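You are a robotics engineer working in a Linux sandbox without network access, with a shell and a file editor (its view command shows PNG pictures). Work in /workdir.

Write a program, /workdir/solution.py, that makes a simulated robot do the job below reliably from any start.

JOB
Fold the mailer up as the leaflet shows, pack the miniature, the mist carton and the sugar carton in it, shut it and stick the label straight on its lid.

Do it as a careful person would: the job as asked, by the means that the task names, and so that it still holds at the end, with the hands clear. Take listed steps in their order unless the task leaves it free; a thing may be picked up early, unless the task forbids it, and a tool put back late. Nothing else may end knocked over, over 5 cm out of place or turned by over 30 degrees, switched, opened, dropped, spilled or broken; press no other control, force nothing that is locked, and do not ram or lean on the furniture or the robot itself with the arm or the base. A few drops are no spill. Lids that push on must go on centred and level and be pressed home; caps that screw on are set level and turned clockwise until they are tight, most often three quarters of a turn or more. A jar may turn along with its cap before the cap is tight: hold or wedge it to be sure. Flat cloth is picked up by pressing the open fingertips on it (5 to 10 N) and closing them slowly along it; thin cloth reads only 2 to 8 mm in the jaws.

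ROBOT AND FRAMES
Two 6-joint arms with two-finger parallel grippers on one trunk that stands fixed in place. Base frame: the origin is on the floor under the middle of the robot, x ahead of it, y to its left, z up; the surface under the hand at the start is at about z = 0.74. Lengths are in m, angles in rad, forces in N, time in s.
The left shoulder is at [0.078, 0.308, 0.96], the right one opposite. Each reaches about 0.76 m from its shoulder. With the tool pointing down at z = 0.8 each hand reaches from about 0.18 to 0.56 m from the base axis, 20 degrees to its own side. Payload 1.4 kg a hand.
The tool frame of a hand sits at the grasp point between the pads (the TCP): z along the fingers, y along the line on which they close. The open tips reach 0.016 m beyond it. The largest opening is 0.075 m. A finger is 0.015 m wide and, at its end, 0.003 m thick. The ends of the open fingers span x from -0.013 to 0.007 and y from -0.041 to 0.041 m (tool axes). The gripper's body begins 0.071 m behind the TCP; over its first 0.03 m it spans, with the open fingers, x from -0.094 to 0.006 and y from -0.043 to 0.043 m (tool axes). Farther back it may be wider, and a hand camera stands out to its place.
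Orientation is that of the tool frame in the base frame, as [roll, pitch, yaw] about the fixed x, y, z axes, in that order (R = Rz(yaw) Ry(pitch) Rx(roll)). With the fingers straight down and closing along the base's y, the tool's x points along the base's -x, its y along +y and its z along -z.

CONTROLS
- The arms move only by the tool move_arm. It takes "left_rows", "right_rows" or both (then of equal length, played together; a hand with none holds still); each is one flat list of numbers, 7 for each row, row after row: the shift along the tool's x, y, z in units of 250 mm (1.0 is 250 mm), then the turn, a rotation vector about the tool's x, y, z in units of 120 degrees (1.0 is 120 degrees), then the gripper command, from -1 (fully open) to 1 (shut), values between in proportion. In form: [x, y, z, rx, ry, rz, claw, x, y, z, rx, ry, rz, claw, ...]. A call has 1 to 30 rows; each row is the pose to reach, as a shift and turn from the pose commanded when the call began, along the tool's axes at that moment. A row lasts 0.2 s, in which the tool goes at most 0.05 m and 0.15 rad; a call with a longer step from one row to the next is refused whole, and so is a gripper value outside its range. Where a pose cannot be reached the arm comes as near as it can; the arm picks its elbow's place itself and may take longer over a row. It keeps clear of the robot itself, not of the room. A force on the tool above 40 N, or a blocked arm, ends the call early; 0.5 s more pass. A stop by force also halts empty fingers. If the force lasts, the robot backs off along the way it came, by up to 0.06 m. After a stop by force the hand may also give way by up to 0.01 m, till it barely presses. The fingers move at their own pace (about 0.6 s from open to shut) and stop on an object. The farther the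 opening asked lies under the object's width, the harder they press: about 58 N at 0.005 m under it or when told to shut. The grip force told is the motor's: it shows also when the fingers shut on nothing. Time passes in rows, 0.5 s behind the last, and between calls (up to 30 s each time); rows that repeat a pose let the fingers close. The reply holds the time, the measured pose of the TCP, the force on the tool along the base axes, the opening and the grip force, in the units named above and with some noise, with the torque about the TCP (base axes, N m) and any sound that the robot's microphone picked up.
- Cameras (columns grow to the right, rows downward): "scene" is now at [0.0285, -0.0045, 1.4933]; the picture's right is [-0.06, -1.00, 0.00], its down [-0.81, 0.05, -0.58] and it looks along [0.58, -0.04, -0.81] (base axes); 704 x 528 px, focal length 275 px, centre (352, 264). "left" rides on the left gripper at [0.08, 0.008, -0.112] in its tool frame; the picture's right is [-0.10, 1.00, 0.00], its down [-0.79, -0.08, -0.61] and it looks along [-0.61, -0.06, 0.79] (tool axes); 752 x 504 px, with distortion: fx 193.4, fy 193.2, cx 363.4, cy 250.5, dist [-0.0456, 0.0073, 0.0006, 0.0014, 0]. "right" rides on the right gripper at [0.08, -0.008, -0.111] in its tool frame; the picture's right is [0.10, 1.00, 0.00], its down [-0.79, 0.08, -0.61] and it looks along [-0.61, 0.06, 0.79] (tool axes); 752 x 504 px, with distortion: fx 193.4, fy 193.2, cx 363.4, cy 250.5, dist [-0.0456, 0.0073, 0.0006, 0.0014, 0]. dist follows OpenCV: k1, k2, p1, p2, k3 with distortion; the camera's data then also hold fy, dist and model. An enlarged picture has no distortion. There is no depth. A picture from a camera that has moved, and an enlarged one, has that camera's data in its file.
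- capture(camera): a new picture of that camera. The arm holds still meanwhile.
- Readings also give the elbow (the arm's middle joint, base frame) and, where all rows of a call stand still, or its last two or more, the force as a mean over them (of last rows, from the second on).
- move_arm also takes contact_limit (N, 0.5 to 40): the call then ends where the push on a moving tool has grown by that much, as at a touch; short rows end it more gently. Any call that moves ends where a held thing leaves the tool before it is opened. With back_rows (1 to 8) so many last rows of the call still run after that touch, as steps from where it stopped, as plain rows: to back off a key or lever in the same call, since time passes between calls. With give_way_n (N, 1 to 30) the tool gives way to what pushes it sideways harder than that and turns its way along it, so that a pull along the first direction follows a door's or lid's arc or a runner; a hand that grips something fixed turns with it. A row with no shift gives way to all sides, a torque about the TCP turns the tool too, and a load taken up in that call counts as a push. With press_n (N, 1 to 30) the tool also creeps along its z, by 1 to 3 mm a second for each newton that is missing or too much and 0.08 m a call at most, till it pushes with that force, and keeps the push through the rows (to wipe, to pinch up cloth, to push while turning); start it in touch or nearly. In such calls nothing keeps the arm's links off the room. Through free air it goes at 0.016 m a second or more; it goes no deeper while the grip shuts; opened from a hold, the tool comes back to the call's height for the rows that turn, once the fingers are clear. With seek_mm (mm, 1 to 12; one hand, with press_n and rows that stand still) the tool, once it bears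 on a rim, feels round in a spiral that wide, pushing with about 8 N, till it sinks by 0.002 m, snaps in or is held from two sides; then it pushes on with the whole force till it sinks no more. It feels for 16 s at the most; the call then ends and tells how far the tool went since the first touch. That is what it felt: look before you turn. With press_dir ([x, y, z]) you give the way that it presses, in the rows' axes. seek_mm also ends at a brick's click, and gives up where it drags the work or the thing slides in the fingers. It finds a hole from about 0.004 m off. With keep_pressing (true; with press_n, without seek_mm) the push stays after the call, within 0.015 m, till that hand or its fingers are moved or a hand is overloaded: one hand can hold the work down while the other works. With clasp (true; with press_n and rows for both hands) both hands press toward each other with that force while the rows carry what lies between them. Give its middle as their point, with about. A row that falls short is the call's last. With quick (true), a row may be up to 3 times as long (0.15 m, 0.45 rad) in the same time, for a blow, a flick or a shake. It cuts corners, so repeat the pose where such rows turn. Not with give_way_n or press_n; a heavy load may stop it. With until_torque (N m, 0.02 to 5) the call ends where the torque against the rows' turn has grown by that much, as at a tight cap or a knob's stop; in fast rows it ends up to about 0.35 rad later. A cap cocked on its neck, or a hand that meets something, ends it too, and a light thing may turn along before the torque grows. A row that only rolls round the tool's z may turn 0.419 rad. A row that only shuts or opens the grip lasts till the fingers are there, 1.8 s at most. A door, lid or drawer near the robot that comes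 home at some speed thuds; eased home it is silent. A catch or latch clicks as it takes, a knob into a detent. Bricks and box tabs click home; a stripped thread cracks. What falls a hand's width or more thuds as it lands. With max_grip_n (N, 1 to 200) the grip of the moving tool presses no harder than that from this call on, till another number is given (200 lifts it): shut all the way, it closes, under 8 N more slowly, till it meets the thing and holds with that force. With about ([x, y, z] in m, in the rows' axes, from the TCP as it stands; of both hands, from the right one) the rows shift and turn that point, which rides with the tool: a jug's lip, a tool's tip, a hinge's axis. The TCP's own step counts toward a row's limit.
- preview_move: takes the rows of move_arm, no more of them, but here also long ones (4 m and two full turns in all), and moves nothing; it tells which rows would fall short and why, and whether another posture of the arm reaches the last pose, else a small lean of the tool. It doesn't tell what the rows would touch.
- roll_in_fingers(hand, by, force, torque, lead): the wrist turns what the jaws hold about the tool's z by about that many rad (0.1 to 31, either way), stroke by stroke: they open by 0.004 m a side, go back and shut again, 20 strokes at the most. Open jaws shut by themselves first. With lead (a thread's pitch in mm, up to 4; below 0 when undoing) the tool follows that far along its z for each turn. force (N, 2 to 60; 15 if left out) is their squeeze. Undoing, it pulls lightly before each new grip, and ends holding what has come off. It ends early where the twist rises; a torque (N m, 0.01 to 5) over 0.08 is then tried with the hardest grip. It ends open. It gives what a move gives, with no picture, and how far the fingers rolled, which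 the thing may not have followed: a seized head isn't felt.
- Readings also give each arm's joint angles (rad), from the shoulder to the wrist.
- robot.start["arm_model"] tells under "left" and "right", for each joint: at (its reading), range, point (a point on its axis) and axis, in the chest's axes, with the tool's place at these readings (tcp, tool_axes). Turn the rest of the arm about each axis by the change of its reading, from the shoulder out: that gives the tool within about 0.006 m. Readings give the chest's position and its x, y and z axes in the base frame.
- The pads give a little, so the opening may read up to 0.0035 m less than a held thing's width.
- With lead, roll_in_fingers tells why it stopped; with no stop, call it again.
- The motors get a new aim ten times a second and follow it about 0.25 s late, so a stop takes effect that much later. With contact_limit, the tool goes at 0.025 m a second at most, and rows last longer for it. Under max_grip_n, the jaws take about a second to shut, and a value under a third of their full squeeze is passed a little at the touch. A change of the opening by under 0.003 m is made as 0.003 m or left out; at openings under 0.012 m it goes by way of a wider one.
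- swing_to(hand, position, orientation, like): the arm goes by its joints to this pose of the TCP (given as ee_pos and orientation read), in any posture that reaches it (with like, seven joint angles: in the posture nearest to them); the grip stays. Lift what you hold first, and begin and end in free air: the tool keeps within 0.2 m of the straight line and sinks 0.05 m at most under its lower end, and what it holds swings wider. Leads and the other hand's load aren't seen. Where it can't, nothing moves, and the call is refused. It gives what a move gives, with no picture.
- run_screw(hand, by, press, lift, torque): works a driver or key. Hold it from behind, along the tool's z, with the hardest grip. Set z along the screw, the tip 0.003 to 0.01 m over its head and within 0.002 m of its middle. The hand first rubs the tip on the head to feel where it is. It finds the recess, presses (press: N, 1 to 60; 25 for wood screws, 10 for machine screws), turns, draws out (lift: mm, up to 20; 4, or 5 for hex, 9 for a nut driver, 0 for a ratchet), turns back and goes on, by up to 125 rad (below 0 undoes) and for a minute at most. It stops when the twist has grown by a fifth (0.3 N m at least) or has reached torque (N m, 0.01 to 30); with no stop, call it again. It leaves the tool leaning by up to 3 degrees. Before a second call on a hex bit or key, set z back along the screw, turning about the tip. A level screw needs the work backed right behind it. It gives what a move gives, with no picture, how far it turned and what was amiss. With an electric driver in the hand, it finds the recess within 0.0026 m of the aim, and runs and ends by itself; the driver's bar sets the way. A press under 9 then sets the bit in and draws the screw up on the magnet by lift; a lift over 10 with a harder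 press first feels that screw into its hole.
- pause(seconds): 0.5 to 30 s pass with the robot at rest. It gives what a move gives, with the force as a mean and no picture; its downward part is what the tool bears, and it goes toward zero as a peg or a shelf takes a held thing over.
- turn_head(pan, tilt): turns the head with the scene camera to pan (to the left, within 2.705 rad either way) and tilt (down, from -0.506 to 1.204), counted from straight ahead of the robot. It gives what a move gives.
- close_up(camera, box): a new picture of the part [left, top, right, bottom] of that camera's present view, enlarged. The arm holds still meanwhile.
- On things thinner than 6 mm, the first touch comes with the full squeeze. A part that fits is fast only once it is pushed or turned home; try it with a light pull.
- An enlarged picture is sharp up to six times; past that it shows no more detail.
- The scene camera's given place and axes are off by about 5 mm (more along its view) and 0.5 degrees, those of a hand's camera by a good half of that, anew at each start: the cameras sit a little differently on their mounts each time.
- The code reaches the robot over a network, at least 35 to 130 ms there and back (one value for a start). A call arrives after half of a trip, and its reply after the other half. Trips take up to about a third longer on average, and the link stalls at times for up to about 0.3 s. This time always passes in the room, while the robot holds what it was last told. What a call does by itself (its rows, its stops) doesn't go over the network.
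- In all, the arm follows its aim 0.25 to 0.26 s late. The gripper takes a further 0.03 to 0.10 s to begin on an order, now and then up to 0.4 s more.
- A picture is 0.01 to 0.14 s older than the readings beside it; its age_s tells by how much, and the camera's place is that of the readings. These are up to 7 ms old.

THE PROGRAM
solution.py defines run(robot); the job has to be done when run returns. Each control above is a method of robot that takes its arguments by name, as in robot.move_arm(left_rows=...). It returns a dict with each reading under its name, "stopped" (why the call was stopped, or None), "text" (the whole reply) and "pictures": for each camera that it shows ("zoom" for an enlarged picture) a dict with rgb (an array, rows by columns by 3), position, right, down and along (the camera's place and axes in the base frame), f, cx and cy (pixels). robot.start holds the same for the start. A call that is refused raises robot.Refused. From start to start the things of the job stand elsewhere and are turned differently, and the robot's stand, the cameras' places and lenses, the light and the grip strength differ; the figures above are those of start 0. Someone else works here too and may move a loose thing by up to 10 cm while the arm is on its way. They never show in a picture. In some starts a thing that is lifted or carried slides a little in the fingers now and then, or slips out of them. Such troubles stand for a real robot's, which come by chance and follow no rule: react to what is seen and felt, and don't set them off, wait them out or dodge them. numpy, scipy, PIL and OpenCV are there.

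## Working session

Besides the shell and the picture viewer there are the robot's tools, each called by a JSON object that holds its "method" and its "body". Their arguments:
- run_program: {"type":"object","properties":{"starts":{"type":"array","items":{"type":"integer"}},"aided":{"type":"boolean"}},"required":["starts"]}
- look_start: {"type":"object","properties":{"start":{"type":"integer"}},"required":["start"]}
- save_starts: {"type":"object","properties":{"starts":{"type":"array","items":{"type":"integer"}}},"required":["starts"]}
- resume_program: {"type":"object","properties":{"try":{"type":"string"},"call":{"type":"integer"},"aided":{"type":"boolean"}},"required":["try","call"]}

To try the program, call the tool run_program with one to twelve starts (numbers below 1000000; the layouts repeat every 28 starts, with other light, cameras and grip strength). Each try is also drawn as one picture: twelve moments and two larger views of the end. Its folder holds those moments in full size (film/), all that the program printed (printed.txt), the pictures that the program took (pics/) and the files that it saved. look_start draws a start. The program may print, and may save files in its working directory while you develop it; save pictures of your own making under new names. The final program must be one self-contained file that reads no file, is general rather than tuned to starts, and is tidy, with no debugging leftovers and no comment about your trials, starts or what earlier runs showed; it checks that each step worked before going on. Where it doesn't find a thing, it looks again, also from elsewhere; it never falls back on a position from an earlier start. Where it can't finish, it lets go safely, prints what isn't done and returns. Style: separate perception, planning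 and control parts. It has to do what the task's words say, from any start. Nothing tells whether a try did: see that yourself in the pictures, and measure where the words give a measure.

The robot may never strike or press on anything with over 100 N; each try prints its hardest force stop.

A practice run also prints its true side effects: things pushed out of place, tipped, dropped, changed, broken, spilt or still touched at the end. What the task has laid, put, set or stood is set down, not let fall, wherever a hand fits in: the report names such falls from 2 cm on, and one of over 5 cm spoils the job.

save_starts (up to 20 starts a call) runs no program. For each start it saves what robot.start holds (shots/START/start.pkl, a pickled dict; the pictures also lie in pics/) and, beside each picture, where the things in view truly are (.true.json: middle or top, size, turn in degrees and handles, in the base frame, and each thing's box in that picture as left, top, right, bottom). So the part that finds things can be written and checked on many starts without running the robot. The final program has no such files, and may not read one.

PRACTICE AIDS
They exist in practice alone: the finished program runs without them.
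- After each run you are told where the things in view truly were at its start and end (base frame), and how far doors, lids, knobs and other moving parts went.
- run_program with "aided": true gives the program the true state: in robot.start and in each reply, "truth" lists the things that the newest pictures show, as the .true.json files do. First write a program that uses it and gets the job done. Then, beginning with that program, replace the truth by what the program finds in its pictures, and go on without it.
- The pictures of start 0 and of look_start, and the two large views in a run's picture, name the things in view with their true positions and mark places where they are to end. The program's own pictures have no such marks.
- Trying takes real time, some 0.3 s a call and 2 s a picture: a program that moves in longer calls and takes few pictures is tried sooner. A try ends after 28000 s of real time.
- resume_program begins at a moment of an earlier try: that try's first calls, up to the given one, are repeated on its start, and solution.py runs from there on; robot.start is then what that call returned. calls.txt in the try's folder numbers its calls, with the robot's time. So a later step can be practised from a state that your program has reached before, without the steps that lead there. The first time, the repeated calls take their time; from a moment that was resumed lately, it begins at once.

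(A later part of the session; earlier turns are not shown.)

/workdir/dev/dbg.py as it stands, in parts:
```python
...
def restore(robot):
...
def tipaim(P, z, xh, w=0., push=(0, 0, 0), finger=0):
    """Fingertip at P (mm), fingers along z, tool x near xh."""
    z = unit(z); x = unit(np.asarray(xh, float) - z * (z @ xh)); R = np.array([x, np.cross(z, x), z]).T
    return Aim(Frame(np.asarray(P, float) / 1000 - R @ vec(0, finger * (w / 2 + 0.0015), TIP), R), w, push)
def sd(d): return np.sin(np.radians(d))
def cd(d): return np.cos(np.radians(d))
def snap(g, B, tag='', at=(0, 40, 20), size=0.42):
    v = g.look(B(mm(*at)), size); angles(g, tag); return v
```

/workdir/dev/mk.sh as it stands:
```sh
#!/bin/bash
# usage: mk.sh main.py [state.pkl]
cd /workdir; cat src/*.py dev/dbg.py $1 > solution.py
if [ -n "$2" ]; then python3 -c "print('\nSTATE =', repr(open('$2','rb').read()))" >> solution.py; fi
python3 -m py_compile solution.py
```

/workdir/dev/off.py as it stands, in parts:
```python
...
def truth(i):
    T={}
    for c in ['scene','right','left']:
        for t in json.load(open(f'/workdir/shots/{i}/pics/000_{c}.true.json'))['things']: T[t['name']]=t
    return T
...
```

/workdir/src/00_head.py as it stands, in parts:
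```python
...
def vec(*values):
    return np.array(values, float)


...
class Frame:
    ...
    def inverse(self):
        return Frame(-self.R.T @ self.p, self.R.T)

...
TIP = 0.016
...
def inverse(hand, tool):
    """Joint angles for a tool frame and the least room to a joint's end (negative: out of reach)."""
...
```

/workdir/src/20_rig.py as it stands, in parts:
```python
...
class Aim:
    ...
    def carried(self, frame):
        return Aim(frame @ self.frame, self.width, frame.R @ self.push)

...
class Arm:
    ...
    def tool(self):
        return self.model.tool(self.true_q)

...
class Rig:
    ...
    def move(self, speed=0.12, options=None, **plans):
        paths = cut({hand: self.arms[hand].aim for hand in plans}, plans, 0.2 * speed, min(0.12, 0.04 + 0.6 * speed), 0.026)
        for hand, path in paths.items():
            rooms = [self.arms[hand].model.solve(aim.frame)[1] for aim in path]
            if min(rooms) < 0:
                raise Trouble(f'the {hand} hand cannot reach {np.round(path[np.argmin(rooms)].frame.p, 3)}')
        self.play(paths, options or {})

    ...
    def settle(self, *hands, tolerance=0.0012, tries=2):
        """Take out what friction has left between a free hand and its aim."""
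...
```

```bash
cd /workdir; cat >> dev/dbg.py <<'EOF'


def tellf(g, h, tag, F, finger):
    a = g.arms[h]; F = F.inverse(); o = vec(0, finger * (a.width / 2 + 0.0015), TIP); o2 = vec(0, finger * (a.aim.width / 2 + 0.0015), TIP)
    print(f'#{g.robot.n}', tag, h[0], 'tip', np.round(F(a.tool(o)) * 1000, 1), 'aim', np.round(F(a.aim.frame(o2)) * 1000, 1), 'F', np.round(F.R @ a.force, 1), 'w', a.width)
EOF
cat > dev/e5.py <<'EOF'

def run(robot):
    g, st = restore(robot); B = st['blank']
    def go(speed=0.1, **k): g.move(speed=speed, **{h: [a.carried(B) for a in v] for h, v in k.items()})
    D = (0, 0, -1); zr=(-sd(20),0,-cd(20))
    go(right=[tipaim((30, -80, 150), zr, (0, -1, 0)), tipaim((30, -80, 15), zr, (0, -1, 0))]); go(0.03, right=[tipaim((30, -80, 3), zr, (0, -1, 0)), tipaim((30, -80, 3), zr, (0, -1, 0), push=(-3, 0, -14))])
    y=-72
    def arc(a,r,off=0): return (-90-r*cd(a)-off*sd(a), y, 1.5+r*sd(a)-off*cd(a))
    first=True
    for tilt,F in ((35,6),(15,6),(55,6)):
        z = (sd(tilt), 0, -cd(tilt)); X = (0, -1, 0)
        def T(P,push=(0,0,0),w=0.06): return tipaim(P,z,X,w,push,finger=1)
        go(left=[T((-140, y, 60)), T((-140, y, 12))]); g.settle('left')
        go(0.03, left=[T((-140, y, 1), (0, 0, 0))]); tellf(g, 'left', 'down', B, 1)
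        go(0.02, left=[T((-133, y, 1), (0, 0, -1)), T((-133, y, 1), (F, 0, -1))]); tellf(g, 'left', 'in', B, 1)
        for a in (10,25,45):
            go(0.02, left=[T(arc(a,43), (F*.7*cd(a), 0, -F*.7*sd(a)))]); tellf(g, 'left', a, B, 1)
            snap(g, B, f'{a}', (-110, -60, 0), 0.16)
        go(0.03, left=[T(arc(45,43)),T(arc(35,65))])
        snap(g, B, f'free', (-110, -60, 0), 0.16)
        if g.robot.truth['left front ear']['now']>4: break
    else: return
    def T(P,push=(0,0,0),w=0.0): return tipaim(P,z,X,w,push,finger=1)
    go(0.03, left=[T((-160,y,10)),T((-150,y,2)),T((-120,y,2),(2,0,0))]); snap(g, B, f'under again', (-110, -60, 0), 0.16)
    for th in (45,70,90,120,150,175):
        go(0.04, left=[T(arc(a,30,5)) for a in np.arange(max(20,th-50),th+1,5)])
        snap(g, B, f'at {th}', (-110, -60, 0), 0.16)
        go(0.06, left=[T(arc(a,30,5)) for a in np.arange(th,14,-15)])
        snap(g, B, f'off {th}', (-110, -60, 0), 0.16)
        if th==90:
          g.robot.pause(seconds=10)
          snap(g, B, f'off {th} later', (-110, -60, 0), 0.16)
EOF
dev/mk.sh dev/e5.py runs/006_start5/state36.pkl
```

```text
(no output)
```

{"method": "resume_program", "body": {"try": "006_start5", "call": 36, "aided": true}}

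```text
start 5: the program ran to its end; ended at 154 s after 71 calls; force stops 0; side effects: gs box front is still touched; picture: runs/011_start5/film.png
truly, at the start (base frame, m): mailer middle [0.425, -0.045, 0.741], turned -96.0 degrees; miniature middle [0.374, 0.265, 0.75], turned -5.0 degrees; mailer inside top [0.429, -0.046, 0.743], turned -96.0 degrees; mist carton middle [0.59, 0.196, 0.748], turned -11.0 degrees; sugar carton middle [0.428, 0.373, 0.748], turned 153.0 degrees; label middle [0.407, -0.37, 0.815], turned -101.0 degrees; label feeder middle [0.456, -0.38, 0.777], turned -101.0 degrees; mailer right inner wall middle [0.405, -0.244, 0.741], turned to -0.0 degrees (shut 90.0, open 0.0); mailer right wall top middle [0.409, -0.208, 0.741], turned to -0.0 degrees (shut 90.0, open 0.0); mailer right front ear middle [0.336, -0.147, 0.741], turned to -0.0 degrees (shut 90.0, open 0.0); mailer right outer wall middle [0.412, -0.172, 0.741], turned to -0.0 degrees (shut 90.0, open 0.0); mailer right back ear middle [0.492, -0.163, 0.741], turned to 0.0 degrees (shut 90.0, open 0.0)
truly, at the end (base frame, m): mailer middle [0.425, -0.045, 0.742], turned -96.0 degrees; miniature middle [0.374, 0.265, 0.75], turned -5.0 degrees; mailer inside top [0.429, -0.046, 0.743], turned -96.0 degrees; mist carton middle [0.59, 0.196, 0.748], turned -11.0 degrees; sugar carton middle [0.428, 0.373, 0.748], turned 153.0 degrees; label middle [0.407, -0.37, 0.815], turned -101.0 degrees; mailer left front ear middle [0.356, 0.053, 0.762], turned to 86.9 degrees (shut 90.0, open 0.0); mailer front wall middle [0.345, -0.037, 0.741], turned to -0.0 degrees (shut 90.0, open 0.0); mailer left outer wall middle [0.437, 0.081, 0.742], turned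 to -0.0 degrees (shut 90.0, open 0.0); mailer right front ear middle [0.336, -0.147, 0.742], turned to 0.0 degrees (shut 90.0, open 0.0); mailer left wall top middle [0.441, 0.118, 0.742], turned to -0.0 degrees (shut 90.0, open 0.0); mailer left inner wall middle [0.444, 0.154, 0.742], turned to -0.0 degrees (shut 90.0, open 0.0); mailer right outer wall middle [0.412, -0.172, 0.742], turned to 0.0 degrees (shut 90.0, open 0.0); mailer left back ear middle [0.514, 0.057, 0.742], turned to -0.0 degrees (shut 90.0, open 0.0); mailer right wall top middle [0.409, -0.208, 0.742], turned to -0.0 degrees (shut 90.0, open 0.0); mailer back wall middle [0.505, -0.053, 0.742], turned to -0.0 degrees (shut 90.0, open 0.0)
truly, parts that move: mailer right inner wall turns from 90 (shut) to 0 (open) degrees: -0 at the start, -0 to -0 on the way, -0 at the end; mailer right wall top turns from 90 (shut) to 0 (open) degrees: -0 at the start, -0 to -0 on the way, -0 at the end; mailer right front ear turns from 90 (shut) to 0 (open) degrees: -0 at the start, -0 to -0 on the way, 0 at the end; mailer right outer wall turns from 90 (shut) to 0 (open) degrees: -0 at the start, -0 to -0 on the way, 0 at the end; mailer right back ear turns from 90 (shut) to 0 (open) degrees: 0 at the start, 0 to 0 on the way, 0 at the end; mailer front wall turns from 90 (shut) to 0 (open) degrees: 0 at the start, 0 to 0 on the way, -0 at the end; mailer left front ear turns from 90 (shut) to 0 (open) degrees: -0 at the start, -0 to 166.6 on the way, 86.9 at the end; mailer back wall turns from 90 (shut) to 0 (open) degrees: -0 at the start, -0 to -0 on the way, -0 at the end
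 t=76.6 10 [0.425, -0.045, 0.742] -96.0 0 lfe=1
#48 25 l tip [-118.6  -71.7   22. ] aim [-129.   -72.    19.7] F [ 0.  -0.3 -2. ] w 0.06
#49 t=78.0 25 [0.425, -0.045, 0.742] -96.0 0 lfe=1
#50 45 l tip [-116.3  -73.2   29.1] aim [-120.4  -72.    31.9] F [-0.4  1.6 -0.9] w 0.06
#51 t=79.5 45 [0.425, -0.045, 0.742] -96.0 0 lfe=1
#53 t=81.4 free [0.425, -0.045, 0.742] -96.0 0 lfe=1
#57 down l tip [-137.6  -71.2    1.8] aim [-140.  -72.    1.] F [0.7 0.3 2. ] w 0.06
#58 in l tip [-130.8  -71.5    0.5] aim [-133.  -72.    1.] F [-6.4 -1.7  1.9] w 0.0603
#59 10 l tip [-131.2  -71.2    7.6] aim [-132.3  -72.     9. ] F [-3.6  0.8 -1.6] w 0.0603
#60 t=88.8 10 [0.425, -0.045, 0.742] -96.0 0 lfe=9
#61 25 l tip [-124.6  -72.    17.7] aim [-129.   -72.    19.7] F [-0.8  0.3  0.3] w 0.06
#62 t=90.2 25 [0.425, -0.045, 0.742] -96.0 0 lfe=4
#63 45 l tip [-109.6  -71.8   29.1] aim [-120.4  -72.    31.9] F [-0.4 -0.6 -1.1] w 0.06
#64 t=91.8 45 [0.425, -0.045, 0.742] -96.0 0 lfe=4
#66 t=93.7 free [0.425, -0.045, 0.742] -96.0 0 lfe=4
#70 down l tip [-139.8  -77.5    1.2] aim [-140.  -72.    1.] F [ 0.1 -1.6  2.9] w 0.06
#71 in l tip [-126.7  -78.7    1.5] aim [-133.  -72.    1.] F [-1.3 -0.5  0.2] w 0.06
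#72 10 l tip [-126.5  -79.1    7.4] aim [-132.3  -72.     9. ] F [-0.9  1.3 -1.5] w 0.06
#73 t=101.7 10 [0.425, -0.045, 0.742] -96.0 0 lfe=15
#74 25 l tip [-125.4  -78.9   13.5] aim [-129.   -72.    19.7] F [-1.4  1.5 -3.6] w 0.06
#75 t=103.0 25 [0.425, -0.045, 0.742] -96.0 0 lfe=23
#76 45 l tip [-123.6  -79.2   19.7] aim [-120.4  -72.    31.9] F [-2.5  1.2 -1.6] w 0.06
#77 t=104.6 45 [0.425, -0.045, 0.742] -96.0 0 lfe=31
#79 t=106.6 free [0.425, -0.045, 0.742] -96.0 0 lfe=11
#81 t=111.1 under again [0.425, -0.045, 0.742] -96.0 0 lfe=20
#83 t=113.0 at 45 [0.425, -0.045, 0.742] -96.0 0 lfe=34
#85 t=114.4 off 45 [0.425, -0.045, 0.742] -96.0 0 lfe=17
#87 t=117.3 at 70 [0.425, -0.045, 0.742] -96.0 0 lfe=49
#89 t=118.8 off 70 [0.425, -0.045, 0.742] -96.0 0 lfe=28
#91 t=121.8 at 90 [0.425, -0.045, 0.742] -96.0 0 lfe=72
#93 t=123.7 off 90 [0.425, -0.045, 0.742] -96.0 0 lfe=35
#95 t=123.7 off 90 later [0.425, -0.045, 0.742] -96.0 0 lfe=35
#97 t=138.0 at 120 [0.425, -0.045, 0.742] -96.0 0 lfe=108
#99 t=140.3 off 120 [0.425, -0.045, 0.742] -96.0 0 lfe=55
#101 t=144.3 at 150 [0.425, -0.045, 0.742] -96.0 0 lfe=143
#103 t=147.0 off 150 [0.425, -0.045, 0.742] -96.0 0 lfe=74
#105 t=151.2 at 175 [0.425, -0.045, 0.742] -96.0 0 lfe=167
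#107 t=154.1 off 175 [0.425, -0.045, 0.742] -96.0 0 lfe=87
```

```bash
cd /workdir && ls -la . src dev runs && wc -l src/* dev/*
```

```text
.:
total 80
drwxr-xr-x  9 agent agent  4096 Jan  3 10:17 .
drwxr-xr-x 22 root  root   4096 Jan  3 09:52 ..
drwxr-xr-x  2 agent agent  4096 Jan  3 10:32 __pycache__
drwxr-xr-x  2 agent agent  4096 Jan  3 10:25 dev
drwxr-xr-x  2 agent agent  4096 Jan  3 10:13 pics
drwxr-xr-x 12 agent agent  4096 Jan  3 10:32 runs
drwxr-xr-x 22 agent agent  4096 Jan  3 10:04 shots
-rw-r--r--  1 agent agent 36888 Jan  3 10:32 solution.py
drwxr-xr-x  2 agent agent  4096 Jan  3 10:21 src
drwxr-xr-x  3 agent agent  4096 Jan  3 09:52 start0

dev:
total 60
drwxr-xr-x 2 agent agent 4096 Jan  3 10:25 .
drwxr-xr-x 9 agent agent 4096 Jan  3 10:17 ..
-rw-r--r-- 1 agent agent 3281 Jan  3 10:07 base.py
-rw-r--r-- 1 agent agent 3287 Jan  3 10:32 dbg.py
-rw-r--r-- 1 agent agent 1525 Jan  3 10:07 e1.py
-rw-r--r-- 1 agent agent 1658 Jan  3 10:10 e2.py
-rw-r--r-- 1 agent agent 1075 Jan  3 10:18 e3.py
-rw-r--r-- 1 agent agent 1257 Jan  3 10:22 e4.py
-rw-r--r-- 1 agent agent 1924 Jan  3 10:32 e5.py
-rw-r--r-- 1 agent agent  756 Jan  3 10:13 geom.py
-rw-r--r-- 1 agent agent 1671 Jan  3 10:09 kin.py
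-rwxr-xr-x 1 agent agent  237 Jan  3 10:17 mk.sh
-rw-r--r-- 1 agent agent  811 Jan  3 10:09 mont.py
-rw-r--r-- 1 agent agent  803 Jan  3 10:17 off.py
-rwxr-xr-x 1 agent agent  168 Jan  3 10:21 show.sh

runs:
total 48
drwxr-xr-x 12 agent agent 4096 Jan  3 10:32 .
drwxr-xr-x  9 agent agent 4096 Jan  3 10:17 ..
drwxr-xr-x  4 agent agent 4096 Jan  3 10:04 002_start0
drwxr-xr-x  4 agent agent 4096 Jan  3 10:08 003_start5
drwxr-xr-x  4 agent agent 4096 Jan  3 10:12 004_start5
drwxr-xr-x  4 agent agent 4096 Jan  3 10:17 005_start5
drwxr-xr-x  4 agent agent 4096 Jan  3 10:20 006_start5
drwxr-xr-x  4 agent agent 4096 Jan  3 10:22 007_start5
drwxr-xr-x  4 agent agent 4096 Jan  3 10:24 008_start5
drwxr-xr-x  4 agent agent 4096 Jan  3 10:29 009_start5
drwxr-xr-x  4 agent agent 4096 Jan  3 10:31 010_start5
drwxr-xr-x  4 agent agent 4096 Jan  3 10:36 011_start5

src:
total 36
drwxr-xr-x 2 agent agent 4096 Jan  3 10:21 .
drwxr-xr-x 9 agent agent 4096 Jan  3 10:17 ..
-rw-r--r-- 1 agent agent 6509 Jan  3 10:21 00_head.py
-rw-r--r-- 1 agent agent 6580 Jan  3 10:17 10_see.py
-rw-r--r-- 1 agent agent 7742 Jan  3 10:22 20_rig.py
-rw-r--r-- 1 agent agent 2285 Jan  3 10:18 30_job.py
  187 src/00_head.py
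  126 src/10_see.py
  168 src/20_rig.py
   43 src/30_job.py
   83 dev/base.py
   67 dev/dbg.py
   22 dev/e1.py
   34 dev/e2.py
   21 dev/e3.py
   17 dev/e4.py
   32 dev/e5.py
    9 dev/geom.py
   42 dev/kin.py
    5 dev/mk.sh
   17 dev/mont.py
   16 dev/off.py
    2 dev/show.sh
  891 total
```

```bash
cd /workdir && cat src/00_head.py src/10_see.py
```

```text
"""Fold a roll-end mailer, pack three cartons in it, shut it and label it."""
import cv2
import numpy as np
from scipy.ndimage import map_coordinates
from scipy.optimize import least_squares
from scipy.spatial.transform import Rotation

# ----------------------------------------------------------------------------------------------
# Geometry
# ----------------------------------------------------------------------------------------------

HANDS = ('left', 'right')
SIDE = {'left': 1., 'right': -1.}
TABLE, CARD = 0.74, 0.003


class Trouble(Exception):
    """A step could not be done."""


def vec(*values):
    return np.array(values, float)


def mm(*values):
    return np.array(values, float) / 1000


def unit(v):
    return np.asarray(v, float) / np.linalg.norm(v)


def rotv(v):
    return cv2.Rodrigues(np.asarray(v, float))[0]


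def logv(R):
    return Rotation.from_matrix(R).as_rotvec()


def rx(degrees):
    return rotv([np.radians(degrees), 0, 0])


def ry(degrees):
    return rotv([0, np.radians(degrees), 0])


def rz(degrees):
    return rotv([0, 0, np.radians(degrees)])


def wrap(degrees, period=360.):
    return (degrees + period / 2) % period - period / 2


class Frame:
    """A rigid placement; calling it carries points from its own axes into its parent's."""

    def __init__(self, p=(0, 0, 0), R=None):
        self.p = np.array(p, float)
        self.R = np.eye(3) if R is None else np.array(R, float)

    def __call__(self, points):
        return np.asarray(points, float) @ self.R.T + self.p

    def __matmul__(self, other):
        return Frame(self(other.p), self.R @ other.R)

    def inverse(self):
        return Frame(-self.R.T @ self.p, self.R.T)

    def nudged(self, x):
        """Shifted by x[:3] and turned about its own origin by x[3:6], in the parent's axes."""
        return Frame(self.p + x[:3], rotv(x[3:6]) @ self.R)

    @property
    def yaw(self):
        return np.degrees(np.arctan2(self.R[1, 0], self.R[0, 0]))


# The right half of the blank's outline in its own frame: x to the right, y toward the lid.
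HALF = np.array([
    (0, -102), (5.5, -103.5), (9.5, -107.5), (11, -113), (90.5, -113), (90.5, -111.5), (107, -110.5), (132, -95.3),
    (132, -48), (160.5, -48), (160.5, -44.3), (231.5, -41), (231.5, 41), (160.5, 44.3), (160.5, 48), (132, 48),
    (132, 95.3), (107, 110.5), (90.5, 111.5), (90.5, 114.5), (83, 114.5), (83, 116), (92, 117), (102, 120.3),
    (112, 126), (122, 133.8), (131, 142.5), (139.7, 153.5), (139.7, 176.5), (82.7, 196.5), (82.7, 203.5),
    (78, 203.5), (78, 241), (76, 250), (71, 258), (63, 263), (54, 265), (0, 265)]) / 1000
OUTLINE = np.vstack([HALF, HALF[-2:0:-1] * [-1, 1]])


def along_outline(polygon, step, shortest=0.006):
    """Points on the sides of a counter-clockwise polygon and the outward normals there."""
    points, normals = [], []
    for a, b in zip(polygon, np.roll(polygon, -1, 0)):
        length = np.linalg.norm(b - a)
        if length >= shortest:
            n = max(1, int(length / step))
            points += [[*(a + (b - a) * (k + .5) / n), 0] for k in range(n)]
            normals += [[(b - a)[1] / length, (a - b)[0] / length, 0]] * n
    return np.array(points), np.array(normals)


# ----------------------------------------------------------------------------------------------
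# Arm kinematics
# ----------------------------------------------------------------------------------------------

Q_LO = vec(-2.583, -1.536, 0.035, -1.536, 0.035, -2.059)
Q_HI = vec(3.019, 2.059, 3.054, 1.536, 3.107, 2.059)
UPPER_ARM, FOREARM, FOREARM_BEND, WRIST = 0.264, 0.2522, 0.2402, 0.0738
WRIST_TO_TCP = vec(0.044, 0., 0.1667)
TIP = 0.016
DOWN = np.diag([-1., 1., -1.])


def shoulder(hand):
    return vec(0.06, 0.3 * SIDE[hand], 0.96)


def chain(hand, q):
    """The tool's frame, and a point on and the direction of each joint's axis."""
    s = SIDE[hand]
    A = rotv([0, 0, -s * q[0]])

    def link(length, angle):
        return length * (A[:, 0] * np.sin(angle) + A[:, 2] * np.cos(angle))

    pitch = q[1] + q[2] + q[3]
    p1 = shoulder(hand) + 0.02 * A[:, 0]
    p2 = p1 + link(UPPER_ARM, q[1])
    p3 = p2 + link(FOREARM, q[1] + q[2] - FOREARM_BEND)
    p4 = p3 + link(WRIST, pitch)
    B = A @ rotv([0, pitch, 0])
    R = B @ rotv([-s * (q[4] - np.pi / 2), 0, 0]) @ rotv([0, 0, -s * q[5]])
    points = np.array([shoulder(hand), p1, p2, p3, p4, p4])
    axes = np.array([-s * A[:, 2], A[:, 1], A[:, 1], A[:, 1], -s * B[:, 0], -s * R[:, 2]])
    return Frame(p4 + R @ WRIST_TO_TCP, R), points, axes


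def forward(hand, q):
    return chain(hand, q)[0]


def inverse(hand, tool):
    """Joint angles for a tool frame and the least room to a joint's end (negative: out of reach)."""
    s = SIDE[hand]
    w = tool.p - tool.R @ WRIST_TO_TCP - shoulder(hand)
    yaw = np.arctan2(w[1], w[0])
    B = rotv([0, 0, -yaw]) @ tool.R
    pitch = np.arctan2(B[0, 2], B[2, 2]) % (2 * np.pi)
    r = np.hypot(w[0], w[1]) - 0.02 - WRIST * np.sin(pitch)
    z = w[2] - WRIST * np.cos(pitch)
    c = (r * r + z * z - UPPER_ARM ** 2 - FOREARM ** 2) / (2 * UPPER_ARM * FOREARM)
    bend = np.arccos(np.clip(c, -1, 1))
    lift = np.arctan2(r, z) - np.arctan2(FOREARM * np.sin(bend), UPPER_ARM + FOREARM * np.cos(bend))
    elbow = bend + FOREARM_BEND
    q = vec(-s * yaw, lift, elbow, pitch - lift - elbow, np.pi / 2 + s * np.arcsin(np.clip(B[1, 2], -1, 1)),
            -s * np.arctan2(B[1, 0], B[1, 1]))
    return q, min(np.min(q - Q_LO), np.min(Q_HI - q), 3 * (1 - c))


class ArmModel:
    """Where the tool and its camera truly are, given the joint angles."""

    # Standard deviations of: the arm's foot (shift, turn), five joint zeros, the camera's mount (shift, turn).
    SPREAD = vec(.012, .012, .006, .02, .02, .02, .02, .02, .04, .04, .05, .002, .002, .002, .004, .004, .004)

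    def __init__(self, hand):
        self.hand = hand
        self.x = np.zeros(len(self.SPREAD))

    def foot(self, x):
        origin = shoulder(self.hand)
        return Frame(origin).nudged(x) @ Frame(-origin)

    def tool(self, q, x=None):
        x = self.x if x is None else x
        return self.foot(x) @ forward(self.hand, q + np.r_[0, x[6:11]])

    def camera(self, q, mount, x=None):
        x = self.x if x is None else x
        return self.tool(q, x) @ mount.nudged(x[11:])

    def solve(self, tool):
        q, room = inverse(self.hand, self.foot(self.x).inverse() @ tool)
        q = q - np.r_[0, self.x[6:11]]
        return q, min(room, np.min(q - Q_LO), np.min(Q_HI - q))


# ----------------------------------------------------------------------------------------------
# Perception
# ----------------------------------------------------------------------------------------------

class View:
    """A picture and the frame (right, down, along) of the camera that took it."""

    def __init__(self, picture):
        self.rgb = np.ascontiguousarray(picture['rgb'])
        axes = np.array([picture['right'], picture['down'], picture['along']], float).T
        self.frame = Frame(picture['position'], Rotation.from_matrix(axes).as_matrix())
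        self.f = vec(picture['f'], picture.get('fy', picture['f']))
        self.centre = vec(picture['cx'], picture['cy'])
        self.dist = picture.get('dist')
        self.size = vec(self.rgb.shape[1], self.rgb.shape[0])
        smooth = cv2.GaussianBlur(self.rgb.astype(np.float32), (0, 0), 0.8) + 4
        self.log = np.log(smooth)
        self.light = smooth.mean(2)
        self.brown = self.log @ np.float32([1, -0.7, -0.3])

    def project(self, points, frame=None):
        frame = frame or self.frame
        d = (np.asarray(points) - frame.p) @ frame.R
        depth = np.maximum(d[..., 2], 1e-3)
        x, y = d[..., 0] / depth, d[..., 1] / depth
        if self.dist is not None:
            k1, k2, p1, p2, _ = self.dist
            r2 = np.minimum(x * x + y * y, 9.)
            s = 1 + k1 * r2 + k2 * r2 * r2
            x, y = x * s + 2 * p1 * x * y + p2 * (r2 + 2 * x * x), y * s + p1 * (r2 + 2 * y * y) + 2 * p2 * x * y
        return np.stack([x, y], -1) * self.f + self.centre

    def shows(self, pixels, border=5):
        return np.all((pixels > border) & (pixels < self.size - border), -1)

    def sample(self, image, pixels):
        return map_coordinates(image, [pixels[..., 1], pixels[..., 0]], order=1, mode='nearest')

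    def rectified(self, image, plane, xs, ys):
        """The image as it lies on a plane's x-y grid (rows follow ys), and where the picture covers it."""
        grid = np.stack([*np.meshgrid(xs, ys), np.zeros((len(ys), len(xs)))], -1)
        pixels = self.project(plane(grid)).astype(np.float32)
        return cv2.remap(image, pixels[..., 0], pixels[..., 1], cv2.INTER_LINEAR), self.shows(pixels, 1)


class Edges:
    """Places in a picture where the card ends, searched for across the expected outline."""

    def __init__(self, view, frame, points, normals, reach):
        pixels = view.project(points, frame)
        tangent = view.project(points + 1e-4 * np.cross([0, 0, 1], normals), frame) - pixels
        across = tangent[:, ::-1] * [1, -1] / np.maximum(np.linalg.norm(tangent, axis=1), 1e-9)[:, None]
        across *= np.sign(np.sum(across * (view.project(points + 1e-4 * normals, frame) - pixels), 1))[:, None]
        steps = np.arange(-reach - 2, reach + 2.1, 0.5)
        probes = pixels[:, None] + steps[None, :, None] * across[:, None]
        brown, light = view.sample(view.brown, probes), view.sample(view.light, probes)
        drop = sum(brown[:, k:k - 8] - brown[:, 8 - k:len(steps) - k] for k in range(3)) / 3
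        drop[(light[:, :-8] < 50) | (light[:, 8:] < 60)] = 0
        ahead = (points - frame.p) @ frame.R[:, 2] > 0.35 * np.linalg.norm(points - frame.p, axis=1)
        self.keep = ahead & view.shows(pixels) & (drop.max(1) > 0.05)
        self.view, self.points, self.across = view, points[self.keep], across[self.keep]
        self.found = (pixels + steps[4:-4][drop.argmax(1)][:, None] * across)[self.keep]

    def misfit(self, frame):
        return np.sum((self.view.project(self.points, frame) - self.found) * self.across, 1)


def blank_edges(view, frame, blank, reach):
    points, normals = along_outline(OUTLINE, 0.004)
    points, normals = blank(points), normals @ blank.R.T
    facing = np.sum((frame.p - points) * normals, 1) > 0
    points[:, 2] = np.where(facing, TABLE + CARD / 2, TABLE + CARD)
    return Edges(view, frame, points, normals, reach)


def fit_camera(view, frame, blank, reaches, free=np.eye(6), spread=(.03, .2)):
    """Move a camera's frame (along the given freedoms) till the blank's outline lies on its edges."""
    x = np.zeros(free.shape[1])
    weight = 1 / np.repeat(spread, 3)
    for reach in reaches:
        edges = blank_edges(view, frame.nudged(free @ x), blank, reach)
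        x = least_squares(lambda v: np.r_[edges.misfit(frame.nudged(free @ v)), weight * (free @ v)], x,
                          loss='cauchy', f_scale=max(0.7, reach / 5), x_scale=0.01, xtol=1e-4, ftol=1e-4).x
    frame = frame.nudged(free @ x)
    return frame, edges, int(np.sum(np.abs(edges.misfit(frame)) < 1.2))


def search_blank(view):
    """The blank's rough place and turn, by trying its outline everywhere on the table."""
    cell = 0.005
    xs, ys = np.arange(-0.15, 1.0, cell), np.arange(-0.7, 0.7, cell)
    plane = Frame([0, 0, TABLE + CARD])
    brown, seen = view.rectified(view.brown, plane, xs, ys)
    light, _ = view.rectified(view.light, plane, xs, ys)
    brown = cv2.GaussianBlur(brown, (0, 0), 1.2)
    slopes = np.dstack(np.gradient(brown)[::-1])
    slopes /= np.linalg.norm(slopes, axis=2, keepdims=True) + 0.01
    slopes *= cv2.erode((seen & (light > 55)).astype(np.uint8), np.ones((3, 3)))[..., None]
    points, normals = along_outline(OUTLINE, 0.004)
    half, best = 60, (-np.inf, None)
    for yaw in range(0, 360, 3):
        template = np.zeros((2 * half + 1, 2 * half + 1, 2), np.float32)
        cells = np.round(points @ rz(yaw).T / cell).astype(int) + half
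        np.add.at(template, (cells[:, 1], cells[:, 0]), -(normals @ rz(yaw).T)[:, :2])
        _, score, _, (i, j) = cv2.minMaxLoc(cv2.matchTemplate(slopes.astype(np.float32), template, cv2.TM_CCORR))
        if score > best[0]:
            best = (score, Frame([xs[i + half], ys[j + half], TABLE], rz(yaw)))
    return best[1], best[0] / len(points)


def fit_blank(view, blank, reaches=(14, 8, 5, 3)):
    """The blank's frame, refined by sliding and turning it on the table."""
    frame, _, hits = fit_camera(view, view.frame, blank, reaches, np.eye(6)[:, [0, 1, 5]])
    return view.frame @ frame.inverse() @ blank, hits


def fit_arm(model, sights):
    """Set an arm's model so that all of its camera's sights of the blank agree."""
    def misfit(x):
        parts = [0.5 * edges.misfit(model.camera(q, mount, x)) for q, mount, edges in sights]
        parts = [e / np.sqrt(1 + np.abs(e) / 3) * np.sqrt(40 / len(e)) for e in parts]
        return np.concatenate(parts + [x / model.SPREAD])

    model.x = least_squares(misfit, model.x, x_scale=model.SPREAD, xtol=1e-4, ftol=1e-4).x
```

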